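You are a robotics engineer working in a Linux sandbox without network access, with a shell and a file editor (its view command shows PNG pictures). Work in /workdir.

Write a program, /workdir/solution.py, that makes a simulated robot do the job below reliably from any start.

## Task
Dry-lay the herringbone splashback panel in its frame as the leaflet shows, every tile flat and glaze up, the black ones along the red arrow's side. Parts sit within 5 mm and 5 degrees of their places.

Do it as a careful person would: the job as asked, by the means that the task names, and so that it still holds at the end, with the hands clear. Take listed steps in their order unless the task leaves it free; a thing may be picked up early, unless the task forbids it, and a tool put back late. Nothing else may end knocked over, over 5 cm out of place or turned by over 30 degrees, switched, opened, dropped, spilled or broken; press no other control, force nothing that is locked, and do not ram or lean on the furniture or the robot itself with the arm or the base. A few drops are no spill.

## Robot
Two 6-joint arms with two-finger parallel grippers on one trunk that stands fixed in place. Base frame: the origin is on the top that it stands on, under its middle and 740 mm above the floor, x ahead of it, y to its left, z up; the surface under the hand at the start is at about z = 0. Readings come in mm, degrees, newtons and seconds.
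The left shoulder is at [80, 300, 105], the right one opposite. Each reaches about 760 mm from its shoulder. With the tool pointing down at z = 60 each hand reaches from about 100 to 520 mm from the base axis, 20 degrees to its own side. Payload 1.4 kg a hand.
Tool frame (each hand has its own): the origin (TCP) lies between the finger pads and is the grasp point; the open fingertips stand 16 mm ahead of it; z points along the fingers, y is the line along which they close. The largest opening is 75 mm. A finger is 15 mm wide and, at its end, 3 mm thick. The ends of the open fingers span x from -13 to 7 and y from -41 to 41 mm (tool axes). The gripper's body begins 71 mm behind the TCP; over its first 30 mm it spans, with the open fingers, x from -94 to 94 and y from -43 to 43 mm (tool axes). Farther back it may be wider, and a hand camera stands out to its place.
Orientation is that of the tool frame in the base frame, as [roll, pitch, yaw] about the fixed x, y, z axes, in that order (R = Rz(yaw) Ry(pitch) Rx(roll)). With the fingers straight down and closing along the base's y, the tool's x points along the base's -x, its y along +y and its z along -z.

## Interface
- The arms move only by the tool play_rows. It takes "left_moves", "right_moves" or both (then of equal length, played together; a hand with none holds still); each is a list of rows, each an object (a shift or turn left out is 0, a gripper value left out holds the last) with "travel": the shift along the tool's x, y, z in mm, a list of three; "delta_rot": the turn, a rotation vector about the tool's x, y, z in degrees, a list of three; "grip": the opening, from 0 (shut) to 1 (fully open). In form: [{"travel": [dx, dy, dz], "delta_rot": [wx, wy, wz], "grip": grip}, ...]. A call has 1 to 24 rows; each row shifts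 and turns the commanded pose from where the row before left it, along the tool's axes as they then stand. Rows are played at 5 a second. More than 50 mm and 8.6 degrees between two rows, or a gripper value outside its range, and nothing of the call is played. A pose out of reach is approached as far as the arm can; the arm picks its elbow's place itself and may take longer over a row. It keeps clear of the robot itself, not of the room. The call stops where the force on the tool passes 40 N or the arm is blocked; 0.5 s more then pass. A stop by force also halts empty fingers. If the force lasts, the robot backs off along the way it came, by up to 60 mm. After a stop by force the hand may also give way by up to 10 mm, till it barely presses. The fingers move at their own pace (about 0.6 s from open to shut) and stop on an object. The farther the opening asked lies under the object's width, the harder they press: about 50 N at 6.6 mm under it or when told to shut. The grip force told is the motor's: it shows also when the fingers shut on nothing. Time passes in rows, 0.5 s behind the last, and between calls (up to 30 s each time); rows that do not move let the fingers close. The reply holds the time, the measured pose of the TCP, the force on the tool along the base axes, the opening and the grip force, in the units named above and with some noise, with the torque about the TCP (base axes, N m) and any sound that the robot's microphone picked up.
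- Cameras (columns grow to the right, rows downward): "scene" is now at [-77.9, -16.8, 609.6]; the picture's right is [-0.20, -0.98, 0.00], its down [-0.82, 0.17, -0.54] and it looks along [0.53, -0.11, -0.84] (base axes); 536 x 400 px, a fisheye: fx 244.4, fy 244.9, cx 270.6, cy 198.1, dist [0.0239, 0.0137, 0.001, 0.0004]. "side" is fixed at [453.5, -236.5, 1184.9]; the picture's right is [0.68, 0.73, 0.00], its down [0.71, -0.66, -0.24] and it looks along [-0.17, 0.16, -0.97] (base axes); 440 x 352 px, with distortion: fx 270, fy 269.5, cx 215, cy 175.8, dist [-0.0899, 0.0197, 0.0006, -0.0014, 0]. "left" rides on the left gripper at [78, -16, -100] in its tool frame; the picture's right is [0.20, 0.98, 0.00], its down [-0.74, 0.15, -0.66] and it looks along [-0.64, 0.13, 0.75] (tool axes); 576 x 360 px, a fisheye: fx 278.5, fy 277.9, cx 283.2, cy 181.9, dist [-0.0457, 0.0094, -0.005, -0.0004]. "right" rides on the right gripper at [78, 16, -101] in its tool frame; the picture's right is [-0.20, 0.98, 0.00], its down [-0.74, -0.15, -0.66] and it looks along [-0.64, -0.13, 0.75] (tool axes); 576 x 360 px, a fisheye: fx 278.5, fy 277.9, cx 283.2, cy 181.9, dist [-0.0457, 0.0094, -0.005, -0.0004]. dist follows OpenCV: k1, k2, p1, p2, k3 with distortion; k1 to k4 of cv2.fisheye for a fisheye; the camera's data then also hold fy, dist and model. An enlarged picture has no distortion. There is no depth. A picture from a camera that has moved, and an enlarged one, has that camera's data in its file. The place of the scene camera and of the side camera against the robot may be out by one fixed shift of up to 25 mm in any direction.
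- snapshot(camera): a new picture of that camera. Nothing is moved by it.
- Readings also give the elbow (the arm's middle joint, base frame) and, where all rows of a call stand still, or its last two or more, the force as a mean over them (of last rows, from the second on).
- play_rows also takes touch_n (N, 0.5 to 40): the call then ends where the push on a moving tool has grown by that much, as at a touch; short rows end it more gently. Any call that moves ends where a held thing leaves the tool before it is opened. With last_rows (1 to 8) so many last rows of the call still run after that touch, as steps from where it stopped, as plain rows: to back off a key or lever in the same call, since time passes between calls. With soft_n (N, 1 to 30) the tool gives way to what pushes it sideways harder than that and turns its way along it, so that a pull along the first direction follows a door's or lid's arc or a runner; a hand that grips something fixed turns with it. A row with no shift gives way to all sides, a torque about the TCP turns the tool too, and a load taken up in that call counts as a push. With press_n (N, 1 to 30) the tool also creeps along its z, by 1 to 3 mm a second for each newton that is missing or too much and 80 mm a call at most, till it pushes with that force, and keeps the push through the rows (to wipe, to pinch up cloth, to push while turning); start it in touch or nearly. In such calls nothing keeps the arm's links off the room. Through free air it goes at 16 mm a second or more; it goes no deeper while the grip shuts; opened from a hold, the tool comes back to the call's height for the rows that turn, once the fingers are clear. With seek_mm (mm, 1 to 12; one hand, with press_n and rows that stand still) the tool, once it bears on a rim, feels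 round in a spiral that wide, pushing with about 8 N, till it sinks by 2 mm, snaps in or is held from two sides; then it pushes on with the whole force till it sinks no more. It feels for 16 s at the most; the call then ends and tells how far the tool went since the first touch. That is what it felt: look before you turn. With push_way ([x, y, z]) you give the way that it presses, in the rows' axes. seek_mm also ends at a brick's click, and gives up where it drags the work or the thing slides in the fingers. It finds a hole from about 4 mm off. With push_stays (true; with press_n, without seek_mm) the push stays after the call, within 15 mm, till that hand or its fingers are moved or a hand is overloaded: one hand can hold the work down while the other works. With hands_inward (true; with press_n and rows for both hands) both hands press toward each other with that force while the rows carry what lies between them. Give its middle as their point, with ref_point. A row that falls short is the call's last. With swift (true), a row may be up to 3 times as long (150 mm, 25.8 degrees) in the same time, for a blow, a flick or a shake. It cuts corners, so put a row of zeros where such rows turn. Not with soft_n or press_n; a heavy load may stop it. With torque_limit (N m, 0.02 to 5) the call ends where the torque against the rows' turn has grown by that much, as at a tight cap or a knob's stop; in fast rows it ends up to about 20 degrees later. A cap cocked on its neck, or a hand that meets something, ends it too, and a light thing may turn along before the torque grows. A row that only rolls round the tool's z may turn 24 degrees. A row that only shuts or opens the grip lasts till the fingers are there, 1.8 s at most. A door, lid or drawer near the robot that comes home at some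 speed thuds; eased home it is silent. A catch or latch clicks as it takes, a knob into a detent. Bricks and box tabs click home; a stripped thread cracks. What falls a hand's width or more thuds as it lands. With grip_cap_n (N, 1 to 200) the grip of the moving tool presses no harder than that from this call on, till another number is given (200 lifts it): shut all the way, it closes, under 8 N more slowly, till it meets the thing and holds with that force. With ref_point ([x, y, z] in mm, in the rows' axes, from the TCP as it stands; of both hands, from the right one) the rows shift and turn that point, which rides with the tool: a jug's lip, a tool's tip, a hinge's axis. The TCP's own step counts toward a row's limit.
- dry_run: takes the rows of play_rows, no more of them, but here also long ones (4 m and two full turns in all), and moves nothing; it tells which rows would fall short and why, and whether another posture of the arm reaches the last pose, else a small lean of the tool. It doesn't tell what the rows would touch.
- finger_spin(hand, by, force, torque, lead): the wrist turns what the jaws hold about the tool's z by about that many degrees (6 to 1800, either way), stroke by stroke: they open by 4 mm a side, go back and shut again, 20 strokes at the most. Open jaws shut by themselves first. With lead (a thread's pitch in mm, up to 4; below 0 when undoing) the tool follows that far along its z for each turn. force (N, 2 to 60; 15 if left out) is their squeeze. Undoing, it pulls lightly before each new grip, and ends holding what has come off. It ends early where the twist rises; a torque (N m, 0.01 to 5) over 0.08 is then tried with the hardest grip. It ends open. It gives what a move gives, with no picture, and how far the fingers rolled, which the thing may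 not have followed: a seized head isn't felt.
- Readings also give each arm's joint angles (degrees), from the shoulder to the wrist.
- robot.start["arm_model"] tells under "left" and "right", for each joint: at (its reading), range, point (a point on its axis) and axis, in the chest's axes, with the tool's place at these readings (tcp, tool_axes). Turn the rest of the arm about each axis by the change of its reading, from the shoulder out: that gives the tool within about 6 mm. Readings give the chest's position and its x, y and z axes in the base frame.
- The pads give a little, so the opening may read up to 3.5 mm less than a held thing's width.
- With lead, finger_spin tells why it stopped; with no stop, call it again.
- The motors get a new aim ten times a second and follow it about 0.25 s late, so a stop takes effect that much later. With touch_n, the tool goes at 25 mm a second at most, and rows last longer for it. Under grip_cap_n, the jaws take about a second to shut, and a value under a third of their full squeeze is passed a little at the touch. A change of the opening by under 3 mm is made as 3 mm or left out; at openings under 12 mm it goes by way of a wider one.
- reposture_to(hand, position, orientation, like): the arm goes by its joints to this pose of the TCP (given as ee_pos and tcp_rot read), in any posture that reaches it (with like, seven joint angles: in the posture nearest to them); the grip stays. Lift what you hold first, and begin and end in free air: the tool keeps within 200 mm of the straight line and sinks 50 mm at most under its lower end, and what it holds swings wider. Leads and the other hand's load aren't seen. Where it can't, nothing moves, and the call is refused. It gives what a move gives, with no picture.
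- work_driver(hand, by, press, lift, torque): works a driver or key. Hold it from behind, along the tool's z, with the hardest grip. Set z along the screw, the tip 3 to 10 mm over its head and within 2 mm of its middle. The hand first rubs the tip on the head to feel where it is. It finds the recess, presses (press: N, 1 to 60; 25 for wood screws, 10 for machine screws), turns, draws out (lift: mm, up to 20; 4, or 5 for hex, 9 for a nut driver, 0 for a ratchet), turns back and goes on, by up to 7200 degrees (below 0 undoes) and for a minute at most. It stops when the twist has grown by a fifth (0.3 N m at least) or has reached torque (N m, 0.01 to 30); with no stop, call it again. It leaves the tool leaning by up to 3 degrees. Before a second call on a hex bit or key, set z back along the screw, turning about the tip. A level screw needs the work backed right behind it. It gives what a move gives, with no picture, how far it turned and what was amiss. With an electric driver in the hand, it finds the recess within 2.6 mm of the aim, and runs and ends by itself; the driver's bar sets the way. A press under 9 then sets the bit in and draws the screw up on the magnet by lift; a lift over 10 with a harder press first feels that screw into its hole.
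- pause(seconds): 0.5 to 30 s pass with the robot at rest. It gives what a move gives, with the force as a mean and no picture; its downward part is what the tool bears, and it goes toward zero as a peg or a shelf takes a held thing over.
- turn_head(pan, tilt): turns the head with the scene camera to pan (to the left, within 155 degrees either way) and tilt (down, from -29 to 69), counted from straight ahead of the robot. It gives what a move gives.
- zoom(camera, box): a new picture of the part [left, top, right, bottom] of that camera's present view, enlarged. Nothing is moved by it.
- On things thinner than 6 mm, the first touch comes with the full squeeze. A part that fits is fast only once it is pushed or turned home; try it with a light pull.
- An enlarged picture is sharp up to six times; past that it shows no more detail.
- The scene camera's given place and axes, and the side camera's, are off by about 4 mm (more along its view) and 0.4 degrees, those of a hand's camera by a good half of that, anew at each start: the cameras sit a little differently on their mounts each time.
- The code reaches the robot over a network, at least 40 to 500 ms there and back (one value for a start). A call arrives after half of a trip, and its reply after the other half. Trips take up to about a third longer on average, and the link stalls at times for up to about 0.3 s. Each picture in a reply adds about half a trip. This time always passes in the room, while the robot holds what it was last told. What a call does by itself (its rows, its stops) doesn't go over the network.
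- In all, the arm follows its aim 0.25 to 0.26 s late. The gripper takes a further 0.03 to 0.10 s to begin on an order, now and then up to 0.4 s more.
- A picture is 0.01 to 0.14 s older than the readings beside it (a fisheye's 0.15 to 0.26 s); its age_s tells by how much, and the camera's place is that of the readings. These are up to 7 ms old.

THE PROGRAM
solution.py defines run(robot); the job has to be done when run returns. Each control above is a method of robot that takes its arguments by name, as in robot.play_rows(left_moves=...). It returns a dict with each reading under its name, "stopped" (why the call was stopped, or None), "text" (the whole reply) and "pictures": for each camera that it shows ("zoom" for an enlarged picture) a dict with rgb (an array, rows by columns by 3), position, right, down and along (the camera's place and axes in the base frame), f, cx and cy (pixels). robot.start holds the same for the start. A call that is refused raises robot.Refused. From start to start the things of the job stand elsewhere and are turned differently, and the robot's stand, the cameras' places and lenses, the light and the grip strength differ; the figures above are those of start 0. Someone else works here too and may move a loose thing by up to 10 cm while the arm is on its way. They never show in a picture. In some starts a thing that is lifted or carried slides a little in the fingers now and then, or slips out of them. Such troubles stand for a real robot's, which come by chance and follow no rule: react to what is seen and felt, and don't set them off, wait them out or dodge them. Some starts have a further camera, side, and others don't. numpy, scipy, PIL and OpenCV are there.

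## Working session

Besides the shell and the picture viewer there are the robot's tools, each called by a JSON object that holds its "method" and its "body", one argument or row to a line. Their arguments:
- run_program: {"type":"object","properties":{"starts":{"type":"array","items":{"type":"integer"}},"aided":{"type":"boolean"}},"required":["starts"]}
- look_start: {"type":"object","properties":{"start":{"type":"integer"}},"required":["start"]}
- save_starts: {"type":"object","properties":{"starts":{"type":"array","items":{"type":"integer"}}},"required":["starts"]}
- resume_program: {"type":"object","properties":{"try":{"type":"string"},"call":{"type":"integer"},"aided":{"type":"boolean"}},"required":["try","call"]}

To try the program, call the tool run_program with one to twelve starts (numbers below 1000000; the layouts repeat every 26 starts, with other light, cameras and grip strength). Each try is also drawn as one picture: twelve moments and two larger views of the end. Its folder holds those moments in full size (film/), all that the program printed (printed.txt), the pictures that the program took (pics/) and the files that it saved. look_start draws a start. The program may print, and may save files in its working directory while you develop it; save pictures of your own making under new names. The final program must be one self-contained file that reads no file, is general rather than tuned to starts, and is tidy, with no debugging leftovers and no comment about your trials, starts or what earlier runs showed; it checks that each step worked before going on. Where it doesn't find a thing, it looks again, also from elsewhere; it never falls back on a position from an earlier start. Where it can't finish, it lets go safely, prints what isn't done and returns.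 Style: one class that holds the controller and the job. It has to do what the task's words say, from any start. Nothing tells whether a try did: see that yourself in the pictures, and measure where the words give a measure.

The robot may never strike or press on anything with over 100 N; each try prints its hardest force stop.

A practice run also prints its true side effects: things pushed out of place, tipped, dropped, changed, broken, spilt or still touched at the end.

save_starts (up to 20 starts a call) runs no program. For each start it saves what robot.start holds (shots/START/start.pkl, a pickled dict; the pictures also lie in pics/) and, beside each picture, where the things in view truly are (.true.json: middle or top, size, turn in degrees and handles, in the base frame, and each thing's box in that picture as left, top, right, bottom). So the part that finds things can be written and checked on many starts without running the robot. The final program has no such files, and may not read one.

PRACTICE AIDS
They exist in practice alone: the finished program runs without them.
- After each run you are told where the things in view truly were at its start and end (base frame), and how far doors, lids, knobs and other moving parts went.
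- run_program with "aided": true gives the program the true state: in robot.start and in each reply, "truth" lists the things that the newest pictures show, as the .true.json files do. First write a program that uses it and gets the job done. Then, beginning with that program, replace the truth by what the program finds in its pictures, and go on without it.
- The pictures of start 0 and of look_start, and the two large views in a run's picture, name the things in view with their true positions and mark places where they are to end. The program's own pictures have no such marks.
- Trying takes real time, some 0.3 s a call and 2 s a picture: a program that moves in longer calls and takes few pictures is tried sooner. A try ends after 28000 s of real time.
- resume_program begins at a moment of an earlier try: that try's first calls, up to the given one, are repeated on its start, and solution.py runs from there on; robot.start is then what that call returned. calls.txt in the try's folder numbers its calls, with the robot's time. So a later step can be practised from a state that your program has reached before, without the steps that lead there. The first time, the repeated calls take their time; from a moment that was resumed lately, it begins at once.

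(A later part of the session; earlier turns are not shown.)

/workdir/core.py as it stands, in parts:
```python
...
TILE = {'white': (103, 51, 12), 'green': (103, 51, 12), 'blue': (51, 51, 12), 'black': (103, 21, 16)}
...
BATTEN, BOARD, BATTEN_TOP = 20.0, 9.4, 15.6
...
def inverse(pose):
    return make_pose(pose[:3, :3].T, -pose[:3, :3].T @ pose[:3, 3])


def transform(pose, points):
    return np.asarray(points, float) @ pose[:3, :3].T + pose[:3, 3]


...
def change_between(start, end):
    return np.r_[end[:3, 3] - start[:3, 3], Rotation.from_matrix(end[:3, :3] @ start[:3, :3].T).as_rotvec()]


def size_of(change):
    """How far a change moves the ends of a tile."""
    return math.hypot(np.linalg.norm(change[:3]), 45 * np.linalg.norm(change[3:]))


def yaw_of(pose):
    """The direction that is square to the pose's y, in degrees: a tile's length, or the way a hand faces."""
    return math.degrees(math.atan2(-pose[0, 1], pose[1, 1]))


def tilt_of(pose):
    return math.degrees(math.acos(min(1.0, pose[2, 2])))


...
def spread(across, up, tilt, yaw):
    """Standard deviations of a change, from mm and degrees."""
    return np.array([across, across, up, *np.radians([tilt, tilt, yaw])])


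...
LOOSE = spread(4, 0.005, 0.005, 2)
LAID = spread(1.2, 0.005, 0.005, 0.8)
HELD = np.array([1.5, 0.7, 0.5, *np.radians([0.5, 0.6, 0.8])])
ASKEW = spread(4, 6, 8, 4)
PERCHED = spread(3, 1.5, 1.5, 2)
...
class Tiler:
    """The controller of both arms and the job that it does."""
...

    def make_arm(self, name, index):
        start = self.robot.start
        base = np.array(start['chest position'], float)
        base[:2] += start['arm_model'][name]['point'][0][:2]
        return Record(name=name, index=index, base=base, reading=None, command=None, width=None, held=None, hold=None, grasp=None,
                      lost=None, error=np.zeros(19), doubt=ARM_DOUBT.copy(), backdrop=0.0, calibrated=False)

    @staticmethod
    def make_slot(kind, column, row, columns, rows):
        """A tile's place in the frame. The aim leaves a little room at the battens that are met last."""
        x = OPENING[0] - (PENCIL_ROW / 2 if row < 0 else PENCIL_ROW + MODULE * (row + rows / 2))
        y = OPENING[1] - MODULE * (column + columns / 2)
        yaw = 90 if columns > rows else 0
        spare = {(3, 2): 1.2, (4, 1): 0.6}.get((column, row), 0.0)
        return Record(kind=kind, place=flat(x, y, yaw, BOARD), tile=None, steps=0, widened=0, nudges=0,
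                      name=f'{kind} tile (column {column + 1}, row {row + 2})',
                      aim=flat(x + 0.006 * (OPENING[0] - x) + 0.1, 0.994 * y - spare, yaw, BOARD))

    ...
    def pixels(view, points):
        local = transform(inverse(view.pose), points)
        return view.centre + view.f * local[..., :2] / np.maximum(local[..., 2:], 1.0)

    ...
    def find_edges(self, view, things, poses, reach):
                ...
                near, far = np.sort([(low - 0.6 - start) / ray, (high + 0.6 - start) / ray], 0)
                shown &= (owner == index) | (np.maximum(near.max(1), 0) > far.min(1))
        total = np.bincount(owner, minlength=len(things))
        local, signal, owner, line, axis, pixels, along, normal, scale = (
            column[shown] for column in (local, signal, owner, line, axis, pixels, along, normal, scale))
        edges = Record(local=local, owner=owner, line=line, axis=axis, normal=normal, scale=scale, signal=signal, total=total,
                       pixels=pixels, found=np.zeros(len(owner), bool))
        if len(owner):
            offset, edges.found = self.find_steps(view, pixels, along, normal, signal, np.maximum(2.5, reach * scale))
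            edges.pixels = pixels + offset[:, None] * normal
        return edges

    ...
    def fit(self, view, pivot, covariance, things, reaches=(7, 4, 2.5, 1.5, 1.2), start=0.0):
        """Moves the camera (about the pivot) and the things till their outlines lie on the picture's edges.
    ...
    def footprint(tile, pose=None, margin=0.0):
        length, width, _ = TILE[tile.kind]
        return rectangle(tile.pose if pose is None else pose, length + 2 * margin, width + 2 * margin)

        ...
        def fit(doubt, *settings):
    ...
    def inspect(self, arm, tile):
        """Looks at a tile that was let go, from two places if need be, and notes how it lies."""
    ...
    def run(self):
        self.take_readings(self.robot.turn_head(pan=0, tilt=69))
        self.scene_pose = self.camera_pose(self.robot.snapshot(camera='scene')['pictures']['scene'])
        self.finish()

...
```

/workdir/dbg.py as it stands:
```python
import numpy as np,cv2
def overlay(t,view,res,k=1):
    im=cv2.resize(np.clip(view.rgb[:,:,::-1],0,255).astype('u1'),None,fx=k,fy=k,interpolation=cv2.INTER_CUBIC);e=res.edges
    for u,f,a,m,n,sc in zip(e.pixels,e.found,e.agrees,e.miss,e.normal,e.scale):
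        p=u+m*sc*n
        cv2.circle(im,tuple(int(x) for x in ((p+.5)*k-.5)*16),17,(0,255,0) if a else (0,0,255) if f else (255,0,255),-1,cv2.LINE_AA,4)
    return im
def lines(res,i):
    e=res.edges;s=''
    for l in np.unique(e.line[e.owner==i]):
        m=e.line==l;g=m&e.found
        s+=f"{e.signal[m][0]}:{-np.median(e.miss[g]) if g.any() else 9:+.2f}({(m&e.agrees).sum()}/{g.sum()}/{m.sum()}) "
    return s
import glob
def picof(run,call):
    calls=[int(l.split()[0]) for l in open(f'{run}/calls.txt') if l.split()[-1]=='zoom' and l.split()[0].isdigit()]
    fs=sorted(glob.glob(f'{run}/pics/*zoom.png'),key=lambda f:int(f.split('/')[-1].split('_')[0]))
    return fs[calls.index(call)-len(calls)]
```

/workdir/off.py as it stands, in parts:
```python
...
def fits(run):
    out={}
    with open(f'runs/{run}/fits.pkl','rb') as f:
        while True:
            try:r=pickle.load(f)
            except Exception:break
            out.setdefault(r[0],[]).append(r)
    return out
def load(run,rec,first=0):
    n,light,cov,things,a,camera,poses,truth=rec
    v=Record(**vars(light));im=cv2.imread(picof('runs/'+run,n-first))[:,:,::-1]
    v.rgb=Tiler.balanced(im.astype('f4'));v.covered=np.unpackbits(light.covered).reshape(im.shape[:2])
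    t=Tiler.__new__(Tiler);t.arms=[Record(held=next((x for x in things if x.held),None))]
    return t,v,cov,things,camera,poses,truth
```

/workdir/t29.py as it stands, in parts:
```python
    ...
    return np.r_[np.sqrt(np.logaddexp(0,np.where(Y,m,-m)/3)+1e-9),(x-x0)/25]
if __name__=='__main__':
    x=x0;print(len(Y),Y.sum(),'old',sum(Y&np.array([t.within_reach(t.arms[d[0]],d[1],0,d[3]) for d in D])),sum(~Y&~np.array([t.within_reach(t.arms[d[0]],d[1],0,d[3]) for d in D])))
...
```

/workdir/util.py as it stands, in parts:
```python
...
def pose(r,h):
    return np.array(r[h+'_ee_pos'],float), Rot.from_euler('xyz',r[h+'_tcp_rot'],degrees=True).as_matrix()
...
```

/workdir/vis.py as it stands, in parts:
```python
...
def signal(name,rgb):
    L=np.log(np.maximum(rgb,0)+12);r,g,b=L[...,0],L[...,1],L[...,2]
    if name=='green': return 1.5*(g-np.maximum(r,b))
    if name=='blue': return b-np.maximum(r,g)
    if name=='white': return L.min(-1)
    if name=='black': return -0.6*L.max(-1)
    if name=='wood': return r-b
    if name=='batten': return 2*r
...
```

```bash
cd /workdir && cat off.py; cat t18.py | head -30
```

```text
"""offline access to saved fits"""
import pickle,numpy as np,cv2,importlib,math
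import core
from core import *
from dbg import *
np.set_printoptions(precision=2,suppress=True,linewidth=200)
def fits(run):
    out={}
    with open(f'runs/{run}/fits.pkl','rb') as f:
        while True:
            try:r=pickle.load(f)
            except Exception:break
            out.setdefault(r[0],[]).append(r)
    return out
def load(run,rec,first=0):
    n,light,cov,things,a,camera,poses,truth=rec
    v=Record(**vars(light));im=cv2.imread(picof('runs/'+run,n-first))[:,:,::-1]
    v.rgb=Tiler.balanced(im.astype('f4'));v.covered=np.unpackbits(light.covered).reshape(im.shape[:2])
    t=Tiler.__new__(Tiler);t.arms=[Record(held=next((x for x in things if x.held),None))]
    return t,v,cov,things,camera,poses,truth
"""detection on hand pictures: misses and false finds"""
from t17 import *
import off,random
from multiprocessing import Pool
def state(run,n):
    fs=sorted(glob.glob(f'runs/{run}/S*.pkl'));f=[f for f in fs if int(f[-8:-4])<=n][-1]
    st,start=pickle.load(open(f,'rb'))
    if st['frame'] is None: st,start=pickle.load(open(fs[1],'rb'))
    t=Tiler.__new__(Tiler);vars(t).update(st);t.robot=Record(start=start)
    for tile in t.tiles: tile.spread=next((s for s in (LOOSE,LAID,HELD,ASKEW,PERCHED) if s.shape==tile.spread.shape and np.allclose(s,tile.spread)),tile.spread)
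    return t
def one(run):
    F=off.fits(run);out=[];ims=[];hit=0
    log=open(f'runs/{run}/log.txt').read().split('\n')
    ns=[int(l.split()[1]) for l,nx in zip(log,log[1:]) if l.split()[:1]==['look'] and 'tr=1' in l and (nx.split()[:1]==['sup'] or 'foc=' in l)]
    ns=[n for n in ns if n in F];random.seed(1);ns=sorted(random.sample(ns,min(len(ns),N)))
    for n in ns:
        _,v,cov,things,camera,poses,tr=off.load(run,F[n][0]);tr=[m for m in tr if 'tile' in m['name']]
        if any(x.held for x in things) or not tr or v.pose[2,3]<125: continue
        v.pose=camera;t=state(run,n);t.tiles=[]
        for a in t.arms:a.held=None
        d=[min((p[:2,3]-m['centre'][:2] for m in tr),key=np.linalg.norm) for p in poses[1:]];offset=np.median(d,0)
        if np.linalg.norm(offset)>30: continue
        reach=230;low=np.clip(2*np.floor((v.pose[:2,3]+.6*v.pose[2,3]*v.pose[:2,2]-reach)/2),MAP_LOW,MAP_HIGH-2*reach)
        plan=t.from_above([v],low,low+2*reach,12);t.map_tiles([v],plan)
        for m in tr:
            if m['centre'][2]>10: continue
            if any(x.kind in m['name'] and math.dist(x.pose[:2,3]-offset,m['centre'][:2])<15 for x in t.tiles): hit+=1;continue
            k=[k for k in TILE if k in m['name']][0]
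            if t.share(plan,plan.seen,flat(*(offset+m['centre'][:2]),m['yaw']),*np.add(TILE[k][:2],14))<0.88: continue
```

```bash
cd /workdir && cat > t37.py <<'E'
"""enlarge the focus tile in looks: t37.py run x y kind n..."""
import off,sys
from off import *
run=sys.argv[1];x,y=map(float,sys.argv[2:4]);kind=sys.argv[4];F=fits(run);ims=[]
for n in map(int,sys.argv[5:]):
    t,v,cov,things,camera,poses,tr=load(run,F[n][0])
    r=t.fit(v,v.tool,cov,things)
    i=min(range(1,len(things)),key=lambda i:math.dist(things[i].pose[:2,3],(x,y))+999*(things[i].kind!=kind))
    v.pose=r.camera
    c=t.pixels(v,transform(r.poses[i],[0,0,12]));h=80;k=3.5
    M=np.float32([[k,0,-(c[0]-h)*k],[0,k,-(c[1]-h)*k]])
    im=cv2.warpAffine(np.uint8(255*(np.clip(v.rgb[:,:,::-1],0,255)/255)**0.6),M,(int(2*h*k),)*2,flags=cv2.INTER_CUBIC)
    e=r.edges
    for u,f,a,o in zip(e.pixels,e.found,e.agrees,e.owner):
        if o==i: cv2.circle(im,tuple(int(q*16) for q in M@np.r_[u,1]),18,(0,255,0) if a else (0,0,255) if f else (255,0,255),-1,cv2.LINE_AA,4)
    print(n,r.poses[i][:3,3],round(tilt_of(r.poses[i]),1),set(e.signal[e.owner==i]))
    ims.append(im)
while len(ims)%2: ims.append(ims[0]*0)
cv2.imwrite('pics/z.png',np.vstack([np.hstack(ims[i:i+2]) for i in range(0,len(ims),2)]))
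E
python t37.py 034_start17 220 284 blue 730 739 819 821
```

```text
730 [217.9  281.36  15.69] 8.2 {np.str_('top'), np.str_('blue')}
739 [221.95 280.43  14.89] 5.6 {np.str_('top'), np.str_('blue')}
819 [220.12 286.24  17.18] 3.4 {np.str_('top'), np.str_('blue')}
821 [218.94 285.19  15.43] 8.8 {np.str_('top'), np.str_('blue')}
```

View /workdir/pics/z.png

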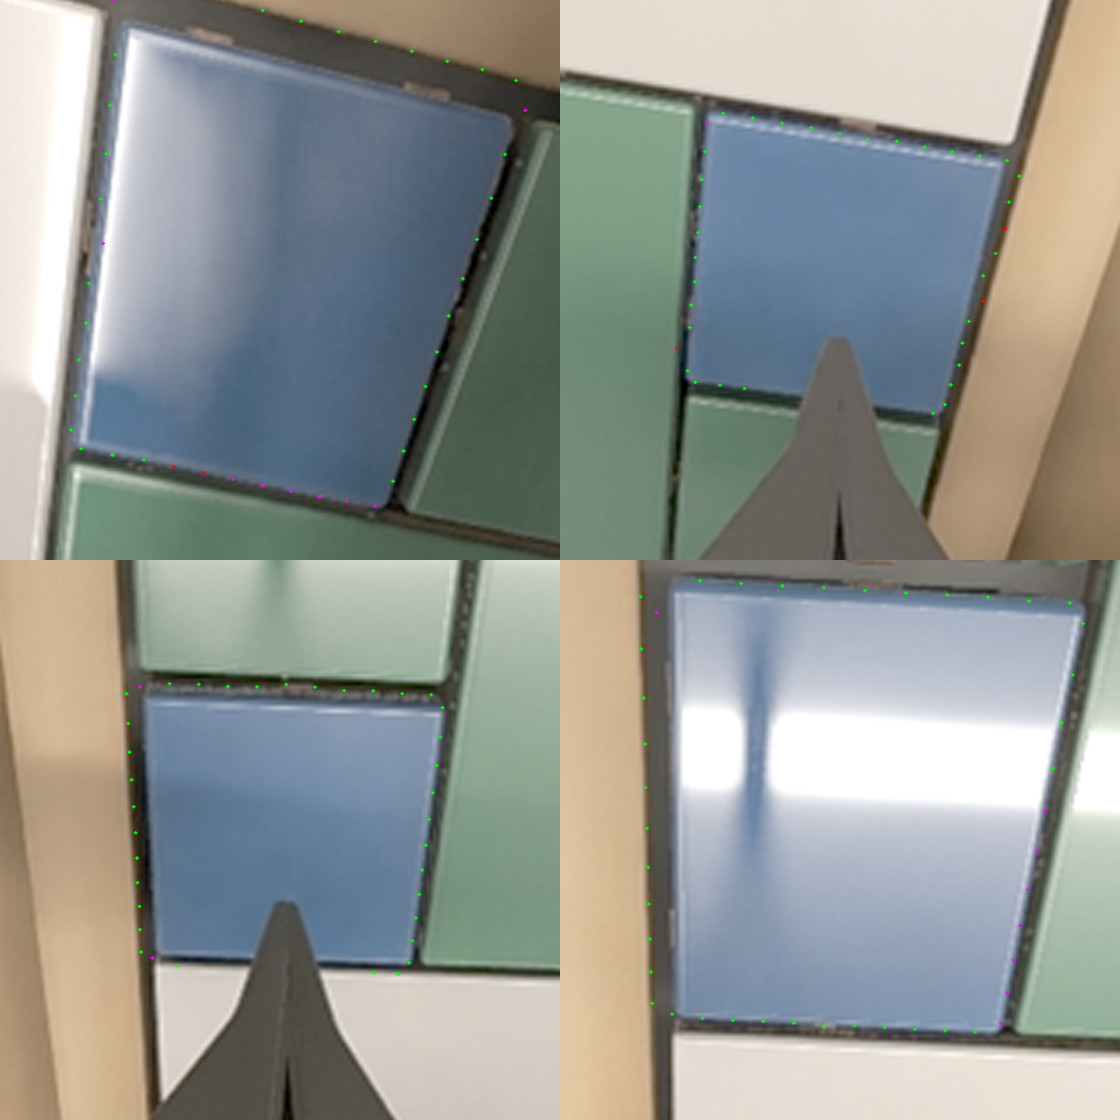

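```bash
cd /workdir && nproc && ls runs | wc -l && cat > t38.py <<'E'
"""edge signal variants judged on saved looks with truth"""
import off,sys,glob,random,inspect,textwrap
from off import *
from multiprocessing import Pool
cv2.setNumThreads(1)
SRC=textwrap.dedent(inspect.getsource(Tiler.find_steps)).replace('@staticmethod\n','')
def variant(subs):
    s=SRC
    for a,b in subs:
        assert a in s,a
        s=s.replace(a,b)
    ns=dict(vars(core));exec(s,ns);return ns['find_steps']
exec(open(sys.argv[1]).read())
def truth_of(tr,kind,p):
    c=[m for m in tr if kind in m['name'] and 'tile' in m['name']]
    m=min(c,key=lambda m:math.dist(m['centre'][:2],p[:2,3]),default=None)
    return m if m and math.dist(m['centre'][:2],p[:2,3])<32 else None
def one(run):
    F=fits(run);out=[];random.seed(1)
    ask=[n for n in F if any(t.spread.shape==(6,) and np.allclose(t.spread,ASKEW) for t in F[n][0][3])]
    rest=[n for n in F if n not in ask];rest=random.sample(rest,min(len(rest),25))
    for n in ask+rest:
        try: t,v,cov,things,camera,poses,tr=load(run,F[n][0])
        except Exception: continue
        for x in things: x.spread=next((s for s in (LOOSE,LAID,HELD,ASKEW,PERCHED) if s.shape==x.spread.shape and np.allclose(s,x.spread)),x.spread)
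        for name,f in VAR.items():
            t.find_steps=f
            r=t.fit(v,v.tool,cov,things)
            if r.agreeing.sum()<.45*r.points.sum(): continue
            ms=[None]+[truth_of(tr,x.kind,p) for x,p in zip(things[1:],r.poses[1:])]
            d={i:transform(r.poses[i],[0,0,TILE[things[i].kind][2]/2])-m['centre'] for i,m in enumerate(ms) if m}
            good=[d[i][:2] for i in d if r.points[i]>15 and not things[i].held and things[i].spread is not ASKEW]
            for i in d:
                x=things[i]
                if r.points[i]<20: continue
                cat='held' if x.held else 'askew' if x.spread is ASKEW else 'laid' if x.spread is LAID else 'loose' if x.spread is LOOSE else None
                e=np.linalg.norm(d[i][:2]-np.median(good,0)) if len(good)>2 else np.nan
                if cat=='askew':
                    if ms[i]['centre'][2]>15.4: continue
                    q=t.footprint(x,r.poses[i])[:,2].max()-BOARD
                elif cat=='held': q=size_of(change_between(r.camera@inverse(v.pose)@x.pose,r.poses[i]))
                else: q=0
                out.append((name,cat,x.kind,q,e,r.support[i],min(r.support[i],1.5*r.pinned[i]),run,n))
    return out
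if __name__=='__main__':
    runs=[r.split('/')[1] for r in sorted(glob.glob('runs/03[0-9]_*')) if not r.startswith('runs/033')]
    runs=[r for r in runs if open(f'runs/{r}/calls.txt').read().count('turn_head')]
    with Pool(int(sys.argv[2]) if len(sys.argv)>2 else 8) as p: R=sum(p.map(one,runs,1),[])
    pickle.dump(R,open('t38.pkl','wb'))
    for cat in ('askew','held','laid','loose'):
        for kind in ('blue','green','white','black'):
            for name in VAR:
                a=np.array([r[3:7] for r in R if r[:3]==(name,cat,kind)])
                if len(a) and kind in KINDS: print(f'{cat:6}{kind:6}{name:6} n={len(a):4} q50/90/98',np.percentile(a[:,0],[50,90,98]),'e',np.nanpercentile(a[:,1],[50,90,98]),'sup',np.percentile(a[:,2],[50,10,2]),'foc',np.percentile(a[:,3],[50,10,2]))
E
cat > v1.py <<'E'
G="1.5 * (green - np.maximum(red, blue))";B="'blue': blue - np.maximum(red, green)"
VAR={'now':variant([]),
 'b3':variant([(G,G+" + 0.3 * green"),(B,B+" + 0.4 * blue")]),
 'b6':variant([(G,G+" + 0.6 * green"),(B,B+" + 0.7 * blue")]),
}
KINDS=('blue','green','white','black')
E
ls runs | grep "^03" | tr '\n' ' '; time python t38.py v1.py $(nproc)
```

```text
2
83
030_start10 030_start11 030_start12 030_start13 030_start14 030_start24 030_start25 030_start4 030_start6 030_start7 030_start8 030_start9 031_start9 032_start9 033_start9 034_start15 034_start17 034_start19 034_start21 034_start24 034_start27 034_start29 034_start34 034_start36 034_start42 034_start50 034_start6 askew blue  now    n= 130 q50/90/98 [ 2.7   8.9  11.58] e [1.14 3.59 4.97] sup [0.95 0.86 0.8 ] foc [0.95 0.86 0.8 ]
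askew blue  b3     n= 130 q50/90/98 [0.48 2.29 5.44] e [0.85 1.89 3.8 ] sup [1.   0.98 0.94] foc [1.   0.98 0.94]
askew blue  b6     n= 130 q50/90/98 [0.36 2.24 6.65] e [0.89 2.29 4.05] sup [1.   1.   0.91] foc [1.   1.   0.91]
askew green now    n= 123 q50/90/98 [ 1.31  6.94 10.07] e [ 1.25  2.83 19.41] sup [0.94 0.73 0.35] foc [0.94 0.73 0.  ]
askew green b3     n= 123 q50/90/98 [0.53 2.11 5.52] e [ 1.04  2.1  19.75] sup [1.   0.94 0.36] foc [1.   0.94 0.  ]
askew green b6     n= 123 q50/90/98 [0.32 1.41 2.88] e [ 1.09  2.18 19.73] sup [1.   0.94 0.36] foc [1.   0.94 0.  ]
askew white now    n= 129 q50/90/98 [0.27 0.98 1.63] e [0.74 1.41 2.66] sup [1.   0.99 0.97] foc [1.   0.99 0.97]
askew white b3     n= 129 q50/90/98 [0.28 1.04 1.74] e [0.72 1.47 2.73] sup [1.   0.99 0.97] foc [1.   0.99 0.97]
askew white b6     n= 129 q50/90/98 [0.29 1.05 1.76] e [0.7  1.51 2.8 ] sup [1.   0.99 0.97] foc [1.   0.99 0.97]
held  blue  now    n=  78 q50/90/98 [0.57 1.91 5.38] e [1.71 4.15 5.85] sup [0.96 0.81 0.62] foc [0.96 0.75 0.57]
held  blue  b3     n=  78 q50/90/98 [0.59 1.92 4.99] e [1.71 4.2  5.86] sup [0.97 0.76 0.66] foc [0.96 0.75 0.63]
held  blue  b6     n=  78 q50/90/98 [0.59 1.99 5.  ] e [1.69 4.31 5.9 ] sup [0.96 0.69 0.57] foc [0.95 0.66 0.51]
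held  green now    n=  34 q50/90/98 [0.69 2.74 2.97] e [1.41 2.24 3.85] sup [1.   0.85 0.76] foc [1.   0.85 0.76]
held  green b3     n=  34 q50/90/98 [0.68 2.78 3.53] e [1.4  2.14 4.04] sup [1.   0.81 0.69] foc [1.   0.81 0.69]
held  green b6     n=  34 q50/90/98 [0.68 2.78 3.58] e [1.53 2.31 4.06] sup [1.   0.73 0.67] foc [1.   0.71 0.64]
held  white now    n=  55 q50/90/98 [0.85 3.01 3.65] e [1.47 3.41 3.85] sup [0.98 0.84 0.72] foc [0.98 0.84 0.72]
held  white b3     n=  55 q50/90/98 [0.85 3.01 3.65] e [1.44 3.48 3.82] sup [0.98 0.84 0.72] foc [0.98 0.84 0.72]
held  white b6     n=  55 q50/90/98 [0.85 3.01 3.65] e [1.43 3.45 3.86] sup [0.98 0.84 0.72] foc [0.98 0.84 0.72]
held  black now    n=  74 q50/90/98 [0.79 1.63 2.39] e [1.79 2.51 3.08] sup [0.97 0.71 0.59] foc [0.97 0.71 0.59]
held  black b3     n=  74 q50/90/98 [0.79 1.63 2.39] e [1.79 2.62 3.08] sup [0.97 0.71 0.61] foc [0.97 0.71 0.61]
held  black b6     n=  74 q50/90/98 [0.79 1.63 2.39] e [1.79 2.66 3.09] sup [0.97 0.71 0.61] foc [0.97 0.71 0.61]
laid  blue  now    n= 721 q50/90/98 [0. 0. 0.] e [0.59 1.41 2.32] sup [0.82 0.6  0.52] foc [0.82 0.55 0.27]
laid  blue  b3     n= 748 q50/90/98 [0. 0. 0.] e [0.5  1.17 1.73] sup [1.   0.92 0.78] foc [1.   0.92 0.78]
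laid  blue  b6     n= 747 q50/90/98 [0. 0. 0.] e [0.48 1.12 1.66] sup [1.   0.93 0.77] foc [1.   0.93 0.77]
laid  green now    n= 892 q50/90/98 [0. 0. 0.] e [0.63 1.42 2.54] sup [0.79 0.58 0.41] foc [0.78 0.52 0.  ]
laid  green b3     n= 904 q50/90/98 [0. 0. 0.] e [0.53 1.13 2.  ] sup [1.   0.83 0.7 ] foc [1.   0.82 0.5 ]
laid  green b6     n= 904 q50/90/98 [0. 0. 0.] e [0.5  1.11 1.85] sup [1.   0.93 0.75] foc [1.   0.91 0.51]
laid  white now    n=1446 q50/90/98 [0. 0. 0.] e [0.64 1.35 1.83] sup [1.   1.   0.81] foc [1.   0.97 0.69]
laid  white b3     n=1469 q50/90/98 [0. 0. 0.] e [0.61 1.26 1.81] sup [1.   1.   0.82] foc [1.   0.98 0.75]
laid  white b6     n=1472 q50/90/98 [0. 0. 0.] e [0.61 1.21 1.8 ] sup [1.   1.   0.82] foc [1.   0.98 0.74]
laid  black now    n=1108 q50/90/98 [0. 0. 0.] e [1.45 3.63 5.16] sup [0.59 0.43 0.27] foc [0.54 0.   0.  ]
laid  black b3     n=1111 q50/90/98 [0. 0. 0.] e [1.42 3.63 5.12] sup [0.59 0.43 0.27] foc [0.54 0.   0.  ]
laid  black b6     n=1114 q50/90/98 [0. 0. 0.] e [1.42 3.65 5.14] sup [0.59 0.43 0.28] foc [0.54 0.   0.  ]
loose blue  now    n= 183 q50/90/98 [0. 0. 0.] e [0.76 2.67 3.57] sup [1.   1.   0.74] foc [1.   1.   0.72]
loose blue  b3     n= 185 q50/90/98 [0. 0. 0.] e [0.81 2.69 3.41] sup [1.   1.   0.73] foc [1.   1.   0.72]
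loose blue  b6     n= 185 q50/90/98 [0. 0. 0.] e [0.8  2.67 4.87] sup [1.   1.   0.63] foc [1.  1.  0.6]
loose green now    n= 314 q50/90/98 [0. 0. 0.] e [0.8  2.   4.13] sup [1.   0.97 0.61] foc [1.   0.92 0.  ]
loose green b3     n= 311 q50/90/98 [0. 0. 0.] e [0.79 1.88 3.27] sup [1.   0.97 0.64] foc [1.   0.94 0.  ]
loose green b6     n= 312 q50/90/98 [0. 0. 0.] e [0.79 2.09 3.64] sup [1.   0.96 0.64] foc [1.   0.92 0.  ]
loose white now    n= 126 q50/90/98 [0. 0. 0.] e [0.76 2.12 7.82] sup [1.   0.88 0.49] foc [1.   0.76 0.2 ]
loose white b3     n= 126 q50/90/98 [0. 0. 0.] e [0.72 2.08 7.36] sup [1.   0.88 0.49] foc [1.   0.76 0.2 ]
loose white b6     n= 126 q50/90/98 [0. 0. 0.] e [0.74 2.06 7.4 ] sup [1.   0.88 0.49] foc [1.   0.76 0.2 ]
loose black now    n=  62 q50/90/98 [0. 0. 0.] e [0.93 3.53 9.48] sup [0.98 0.85 0.64] foc [0.98 0.81 0.14]
loose black b3     n=  62 q50/90/98 [0. 0. 0.] e [1.02 3.66 9.53] sup [0.98 0.85 0.64] foc [0.98 0.81 0.14]
loose black b6     n=  63 q50/90/98 [0. 0. 0.] e [1.08 3.99 9.22] sup [0.98 0.81 0.45] foc [0.98 0.78 0.  ]
real	8m23.240s
user	16m32.732s
sys	0m1.127s
```

```bash
cd /workdir && cat t34.py; python t34.py 034_start17 412 258 black | cut -c1-160 | tail -30
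```

```text
from t18 import *
import sys
run=sys.argv[1];F=off.fits(run);x,y=map(float,sys.argv[2:4]);last=None
for n in sorted(F):
    _,_,_,things,_,camera,poses,_=F[n][0]
    for th,p in zip(things,poses):
        if th.kind==sys.argv[4] and math.dist(th.pose[:2,3],(x,y))<28 and not th.held and math.dist(p[:2,3],th.pose[:2,3])>2: print(n,th.pose[:2,3],p[:2,3],camera[:3,3])
447 [412.15 256.08] [412.31 261.23] [285.23 223.61 167.8 ]
456 [412.15 256.08] [412.16 261.6 ] [288.59 227.72 166.15]
```

```bash
cd /workdir && cat > t39.py <<'E'
from t18 import *
import sys
run=sys.argv[1];F=off.fits(run);x,y=map(float,sys.argv[2:4]);last=None
for n in sorted(F):
    _,_,_,things,_,camera,poses,_=F[n][0]
    for th,p in zip(things,poses):
        if th.kind==sys.argv[4] and math.dist(th.pose[:2,3],(x,y))<28 and not th.held:
            if last is None or math.dist(last,th.pose[:2,3])>.7: print(n,th.pose[:2,3],round(yaw_of(th.pose),1),camera[:3,3]);last=th.pose[:2,3]
E
python t39.py 034_start17 412 258 black | cut -c1-160 | tail -30; python t37.py 034_start17 412 258 black 447 753 849 867
```

```text
106 [411.71 258.46] 90.1 [429.84 178.46 156.27]
148 [413.3  258.35] 90.1 [395.65 233.79 144.71]
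215 [412.33 257.46] 89.9 [221.25 372.6  138.58]
247 [411.86 256.55] 89.8 [276.69 319.58 146.47]
278 [411.89 255.72] 89.7 [273.12 319.07 145.43]
374 [411.12 255.75] 89.2 [295.5  269.34 142.41]
378 [411.08 256.47] 88.8 [298.37 270.45 163.52]
396 [412.02 256.19] 90.0 [354.38 281.56 164.61]
565 [411.97 257.21] 90.0 [260.05 114.75 148.13]
591 [412.27 256.3 ] 89.9 [258.77 309.78 173.16]
732 [412.12 257.39] 90.0 [228.62 218.75 196.32]
753 [411.86 255.17] 89.9 [206.07 373.43 169.24]
755 [411.89 254.45] 89.9 [203.46 312.04 169.43]
447 [412.31 261.23   9.4 ] 0.0 {np.str_('glaze'), np.str_('black')}
753 [411.89 254.45   9.4 ] 0.0 {np.str_('glaze'), np.str_('black')}
849 [412.3  253.87   9.4 ] 0.0 {np.str_('glaze'), np.str_('black')}
867 [412.3  254.38   9.4 ] 0.0 {np.str_('glaze'), np.str_('black')}
```

View /workdir/pics/z.png

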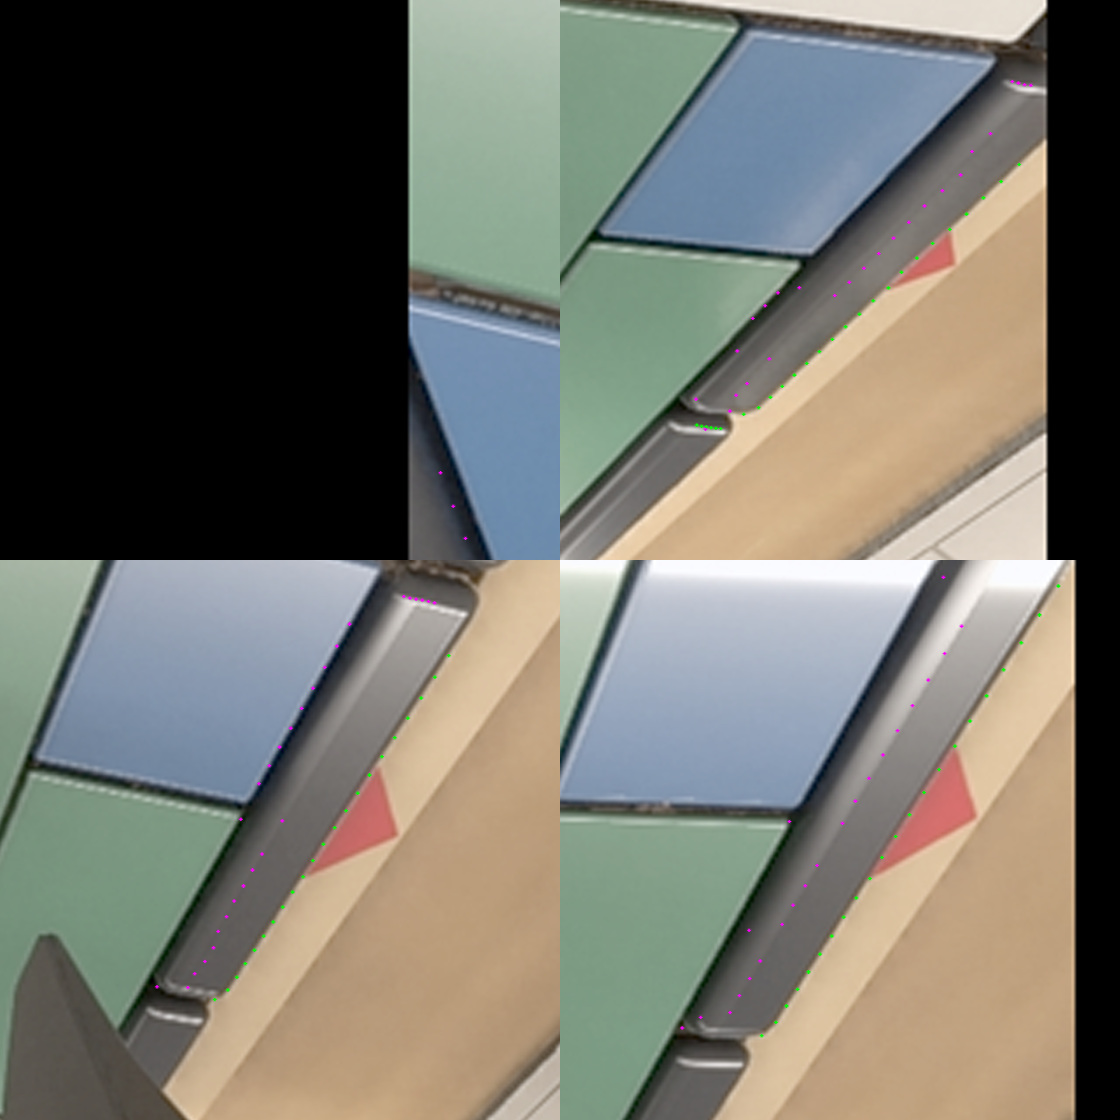

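```bash
cd /workdir && for r in runs/034_*; do echo -n "$r: "; awk '/CHECK/{c=1} c&&/^inspect/{b=($4~/black/); printf " |%s", substr($4,1,3)} c&&/foc=/&&/^  look/{match($0,/foc=[0-9.]+/); printf " %s", substr($0,RSTART+4,4)} c&&/^offs/{printf "  %s", $0} /^===/&&!/CHECK/{c=0}' $r/log.txt; echo; done | cut -c1-230; grep -c "!!" runs/034_*/log.txt; grep -h "!!" runs/034_*/log.txt | cut -c1-150 | awk '{$2="";print}' | cut -c1-60 | sort | uniq -c | sort -rn | head
```

```text
runs/034_start15:  |bla 0.00 0.75  offs 2.7 1.6 0.1 2.1 0.8 0.9 1.0 2.1 2.0 2.8 1.1 3.2 2.9 2.5 2.1 1.4 3.4
runs/034_start17: 
runs/034_start19:  |gre 0.96 0.95 |gre 0.74 0.79 |bla 0.62 |bla 0.50 0.81  offs 0.4 3.1 5.7 0.9 1.8 1.1 1.7 0.8 2.1 1.6 2.2 2.3 1.7 2.5 2.7 2.1 2.7 |bla 0.00 0.88  offs 0.5 1.4 1.7 0.5 1.2 1.0 0.9 0.9 1.3 1.7 1.8 1.3 2.1 1.8 2.5 2
runs/034_start21:  |gre 0.64 1.00 |bla 0.61 |bla 0.59 0.85 |bla 0.00 0.46  offs 0.1 1.3 4.8 1.7 1.7 1.6 1.8 2.9 2.4 3.0 4.0 2.8 2.0 2.4 3.0 1.6 2.6 |gre 0.77 0.98 |blu 0.98 0.89 |bla 0.00 0.45  offs 0.3 1.6 1.0 0.9 1.9 2.3 2.7 3.0
runs/034_start24:  |gre 0.64 0.93 |bla 0.57 0.56 |bla 0.56 0.54  offs 0.3 4.0 0.5 1.2 1.8 1.6 1.8 2.3 2.3 2.6 1.9 2.6 2.3 2.2 2.5 2.7 2.7 |gre 0.66 0.96 |bla 0.59 0.37 |bla 0.00 0.38 |bla 0.55 0.49  offs 0.3 0.8 1.3 1.7 1.4 1.8 2.
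runs/034_start27: 
runs/034_start29:  |bla 0.50 0.77  offs 0.4 1.6 0.8 1.0 0.8 1.2 1.8 2.3 1.7 2.8 2.6 3.0 2.9 2.2 2.9 2.1 0.6
runs/034_start34:  |bla 0.00 0.55  offs 0.5 0.6 1.2 1.3 1.7 1.2 0.9 1.3 1.5 2.0 1.7 1.6 2.5 2.0 2.4 2.4 2.4
runs/034_start36:  |bla 0.48 0.64  offs 0.4 4.6 1.3 3.0 2.0 2.2 1.0 1.1 1.4 1.6 2.3 2.5 1.8 0.9 2.0 1.9 2.7  offs 0.4 0.7 0.5 0.9 1.6 1.0 0.6 0.6 1.1 1.4 2.1 2.1 1.3 1.5 2.6 1.7 2.2
runs/034_start42:  |bla 0.73 |bla 0.36 0.75 |bla 0.71  offs 1.0 1.5 2.5 1.0 1.8 1.6 2.1 2.4 2.3 2.3 1.9 2.2 3.3 3.4 3.5 3.0 3.0
runs/034_start50:  |bla 0.50 0.76  offs 0.4 3.3 0.8 2.1 1.8 1.4 1.0 1.7 1.8 1.8 2.4 2.5 1.9 1.8 2.8 1.6 1.8
runs/034_start6:  |gre 0.87 1.00 |gre 0.57 0.97 |bla 0.56 0.62  offs 0.4 1.3 2.0 0.9 2.0 1.1 1.7 2.5 1.8 1.9 2.1 2.9 2.4 1.3 2.6 2.2 2.5
runs/034_start15/log.txt:3
runs/034_start17/log.txt:0
runs/034_start19/log.txt:1
runs/034_start21/log.txt:2
runs/034_start24/log.txt:11
runs/034_start27/log.txt:4
runs/034_start29/log.txt:1
runs/034_start34/log.txt:0
runs/034_start36/log.txt:0
runs/034_start42/log.txt:0
runs/034_start50/log.txt:7
runs/034_start6/log.txt:5
      5 !!  None [('right hand out of reach,', "row 1 (row 1: the ar
      5 !!  None [('left hand out of reach, ', 'row 2 (row 2: the ar
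      4 !!  None [('left hand out of reach, ', 'row 1 (row 1: the ar
      3 !!  stopped in row 3 (left hand): the held thing left the to
      3 !!  None [('right hand out of reach,', "row 2 (row 2: the ar
      3 !!  None [('left hand out of reach, ', "row 1 (row 1: the ar
      1 !!  stopped in row 7 (right hand): the held thing left the t
      1 !!  stopped in row 6 (right hand): the held thing left the t
      1 !!  stopped in row 5 (left hand): the held thing left the to
      1 !!  stopped in row 3 (right hand): the held thing left the t
```

```bash
cd /workdir && for s in 27 15 36 24 50 6 34 19 21 42 29; do echo "-- $s"; grep "TROUBLE\|CRASH" runs/034_start$s/log.txt | sed 's/TROUBLE //; s/ tile (column /(/; s/, row /,/' | cut -c1-90 | awk '{n=$1;$1="";if($0==l){printf " %s",n}else{printf "\n%s %s",$0,n};l=$0}'; echo; done | grep -v '^$'
```

```text
-- 27
 black(5,1) the tile slipped out of the fingers 101
 white(2,2) the tile slipped out of the fingers 234
 green(3,3) the tile slipped out of the fingers 329
 green(2,4) the tile slipped out of the fingers 369
 blue(3,5) no free way for the left arm 596
 blue(3,5) the spot for the tile is taken 615 617 619 621 623 625 627 629 631 633 635 637 639
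 standing back the spot for the tile is taken 641
-- 15
 blue(3,2) the blue tile does not go into its place 361
 green(4,2) the green tile does not go into its place 549 693 837 975
 white(6,2) the white tile is not where it was 1185 1191
-- 36
 black(3,1) the black tile is not where it was 48
 black(5,1) the black tile does not go into its place 177
 black(5,1) the black tile is not where it was 205
 black(5,1) the fingers did not close on the black tile 225
 black(3,1) the black tile does not go into its place 1130
 black(3,1) the black tile is not where it was 1156
 black(3,1) no black tile is within reach 1161
-- 24
 search no free way for the right arm 542
 search no free way for the left arm 542
 white(6,2) no free way for the left arm 562 573 573
 search the left arm did not get where it was sent 1000
 search no free way for the left arm 1026
 search no free way for the right arm 1040
 search the right arm did not get where it was sent 1050
 search no free way for the right arm 1050
-- 50
 white(4,4) the tile slipped out of the fingers 470
 search no free way for the right arm 568
 search no free way for the left arm 615
-- 6
 white(2,2) the tile slipped out of the fingers 275
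 green(3,3) the fingers did not get down beside the green tile 391
 blue(3,5) the blue tile is not where it was 681
 blue(6,4) the tile slipped out of the fingers 788
-- 34
 green(1,5) the green tile is not where it was 372
-- 19
 black(5,1) the black tile is not where it was 694
-- 21
 green(1,5) the tile slipped out of the fingers 406
 green(5,5) the tile slipped out of the fingers 650
-- 42
-- 29
 white(5,3) the tile slipped out of the fingers 459
 white(6,2) the white tile is not where it was 531
```

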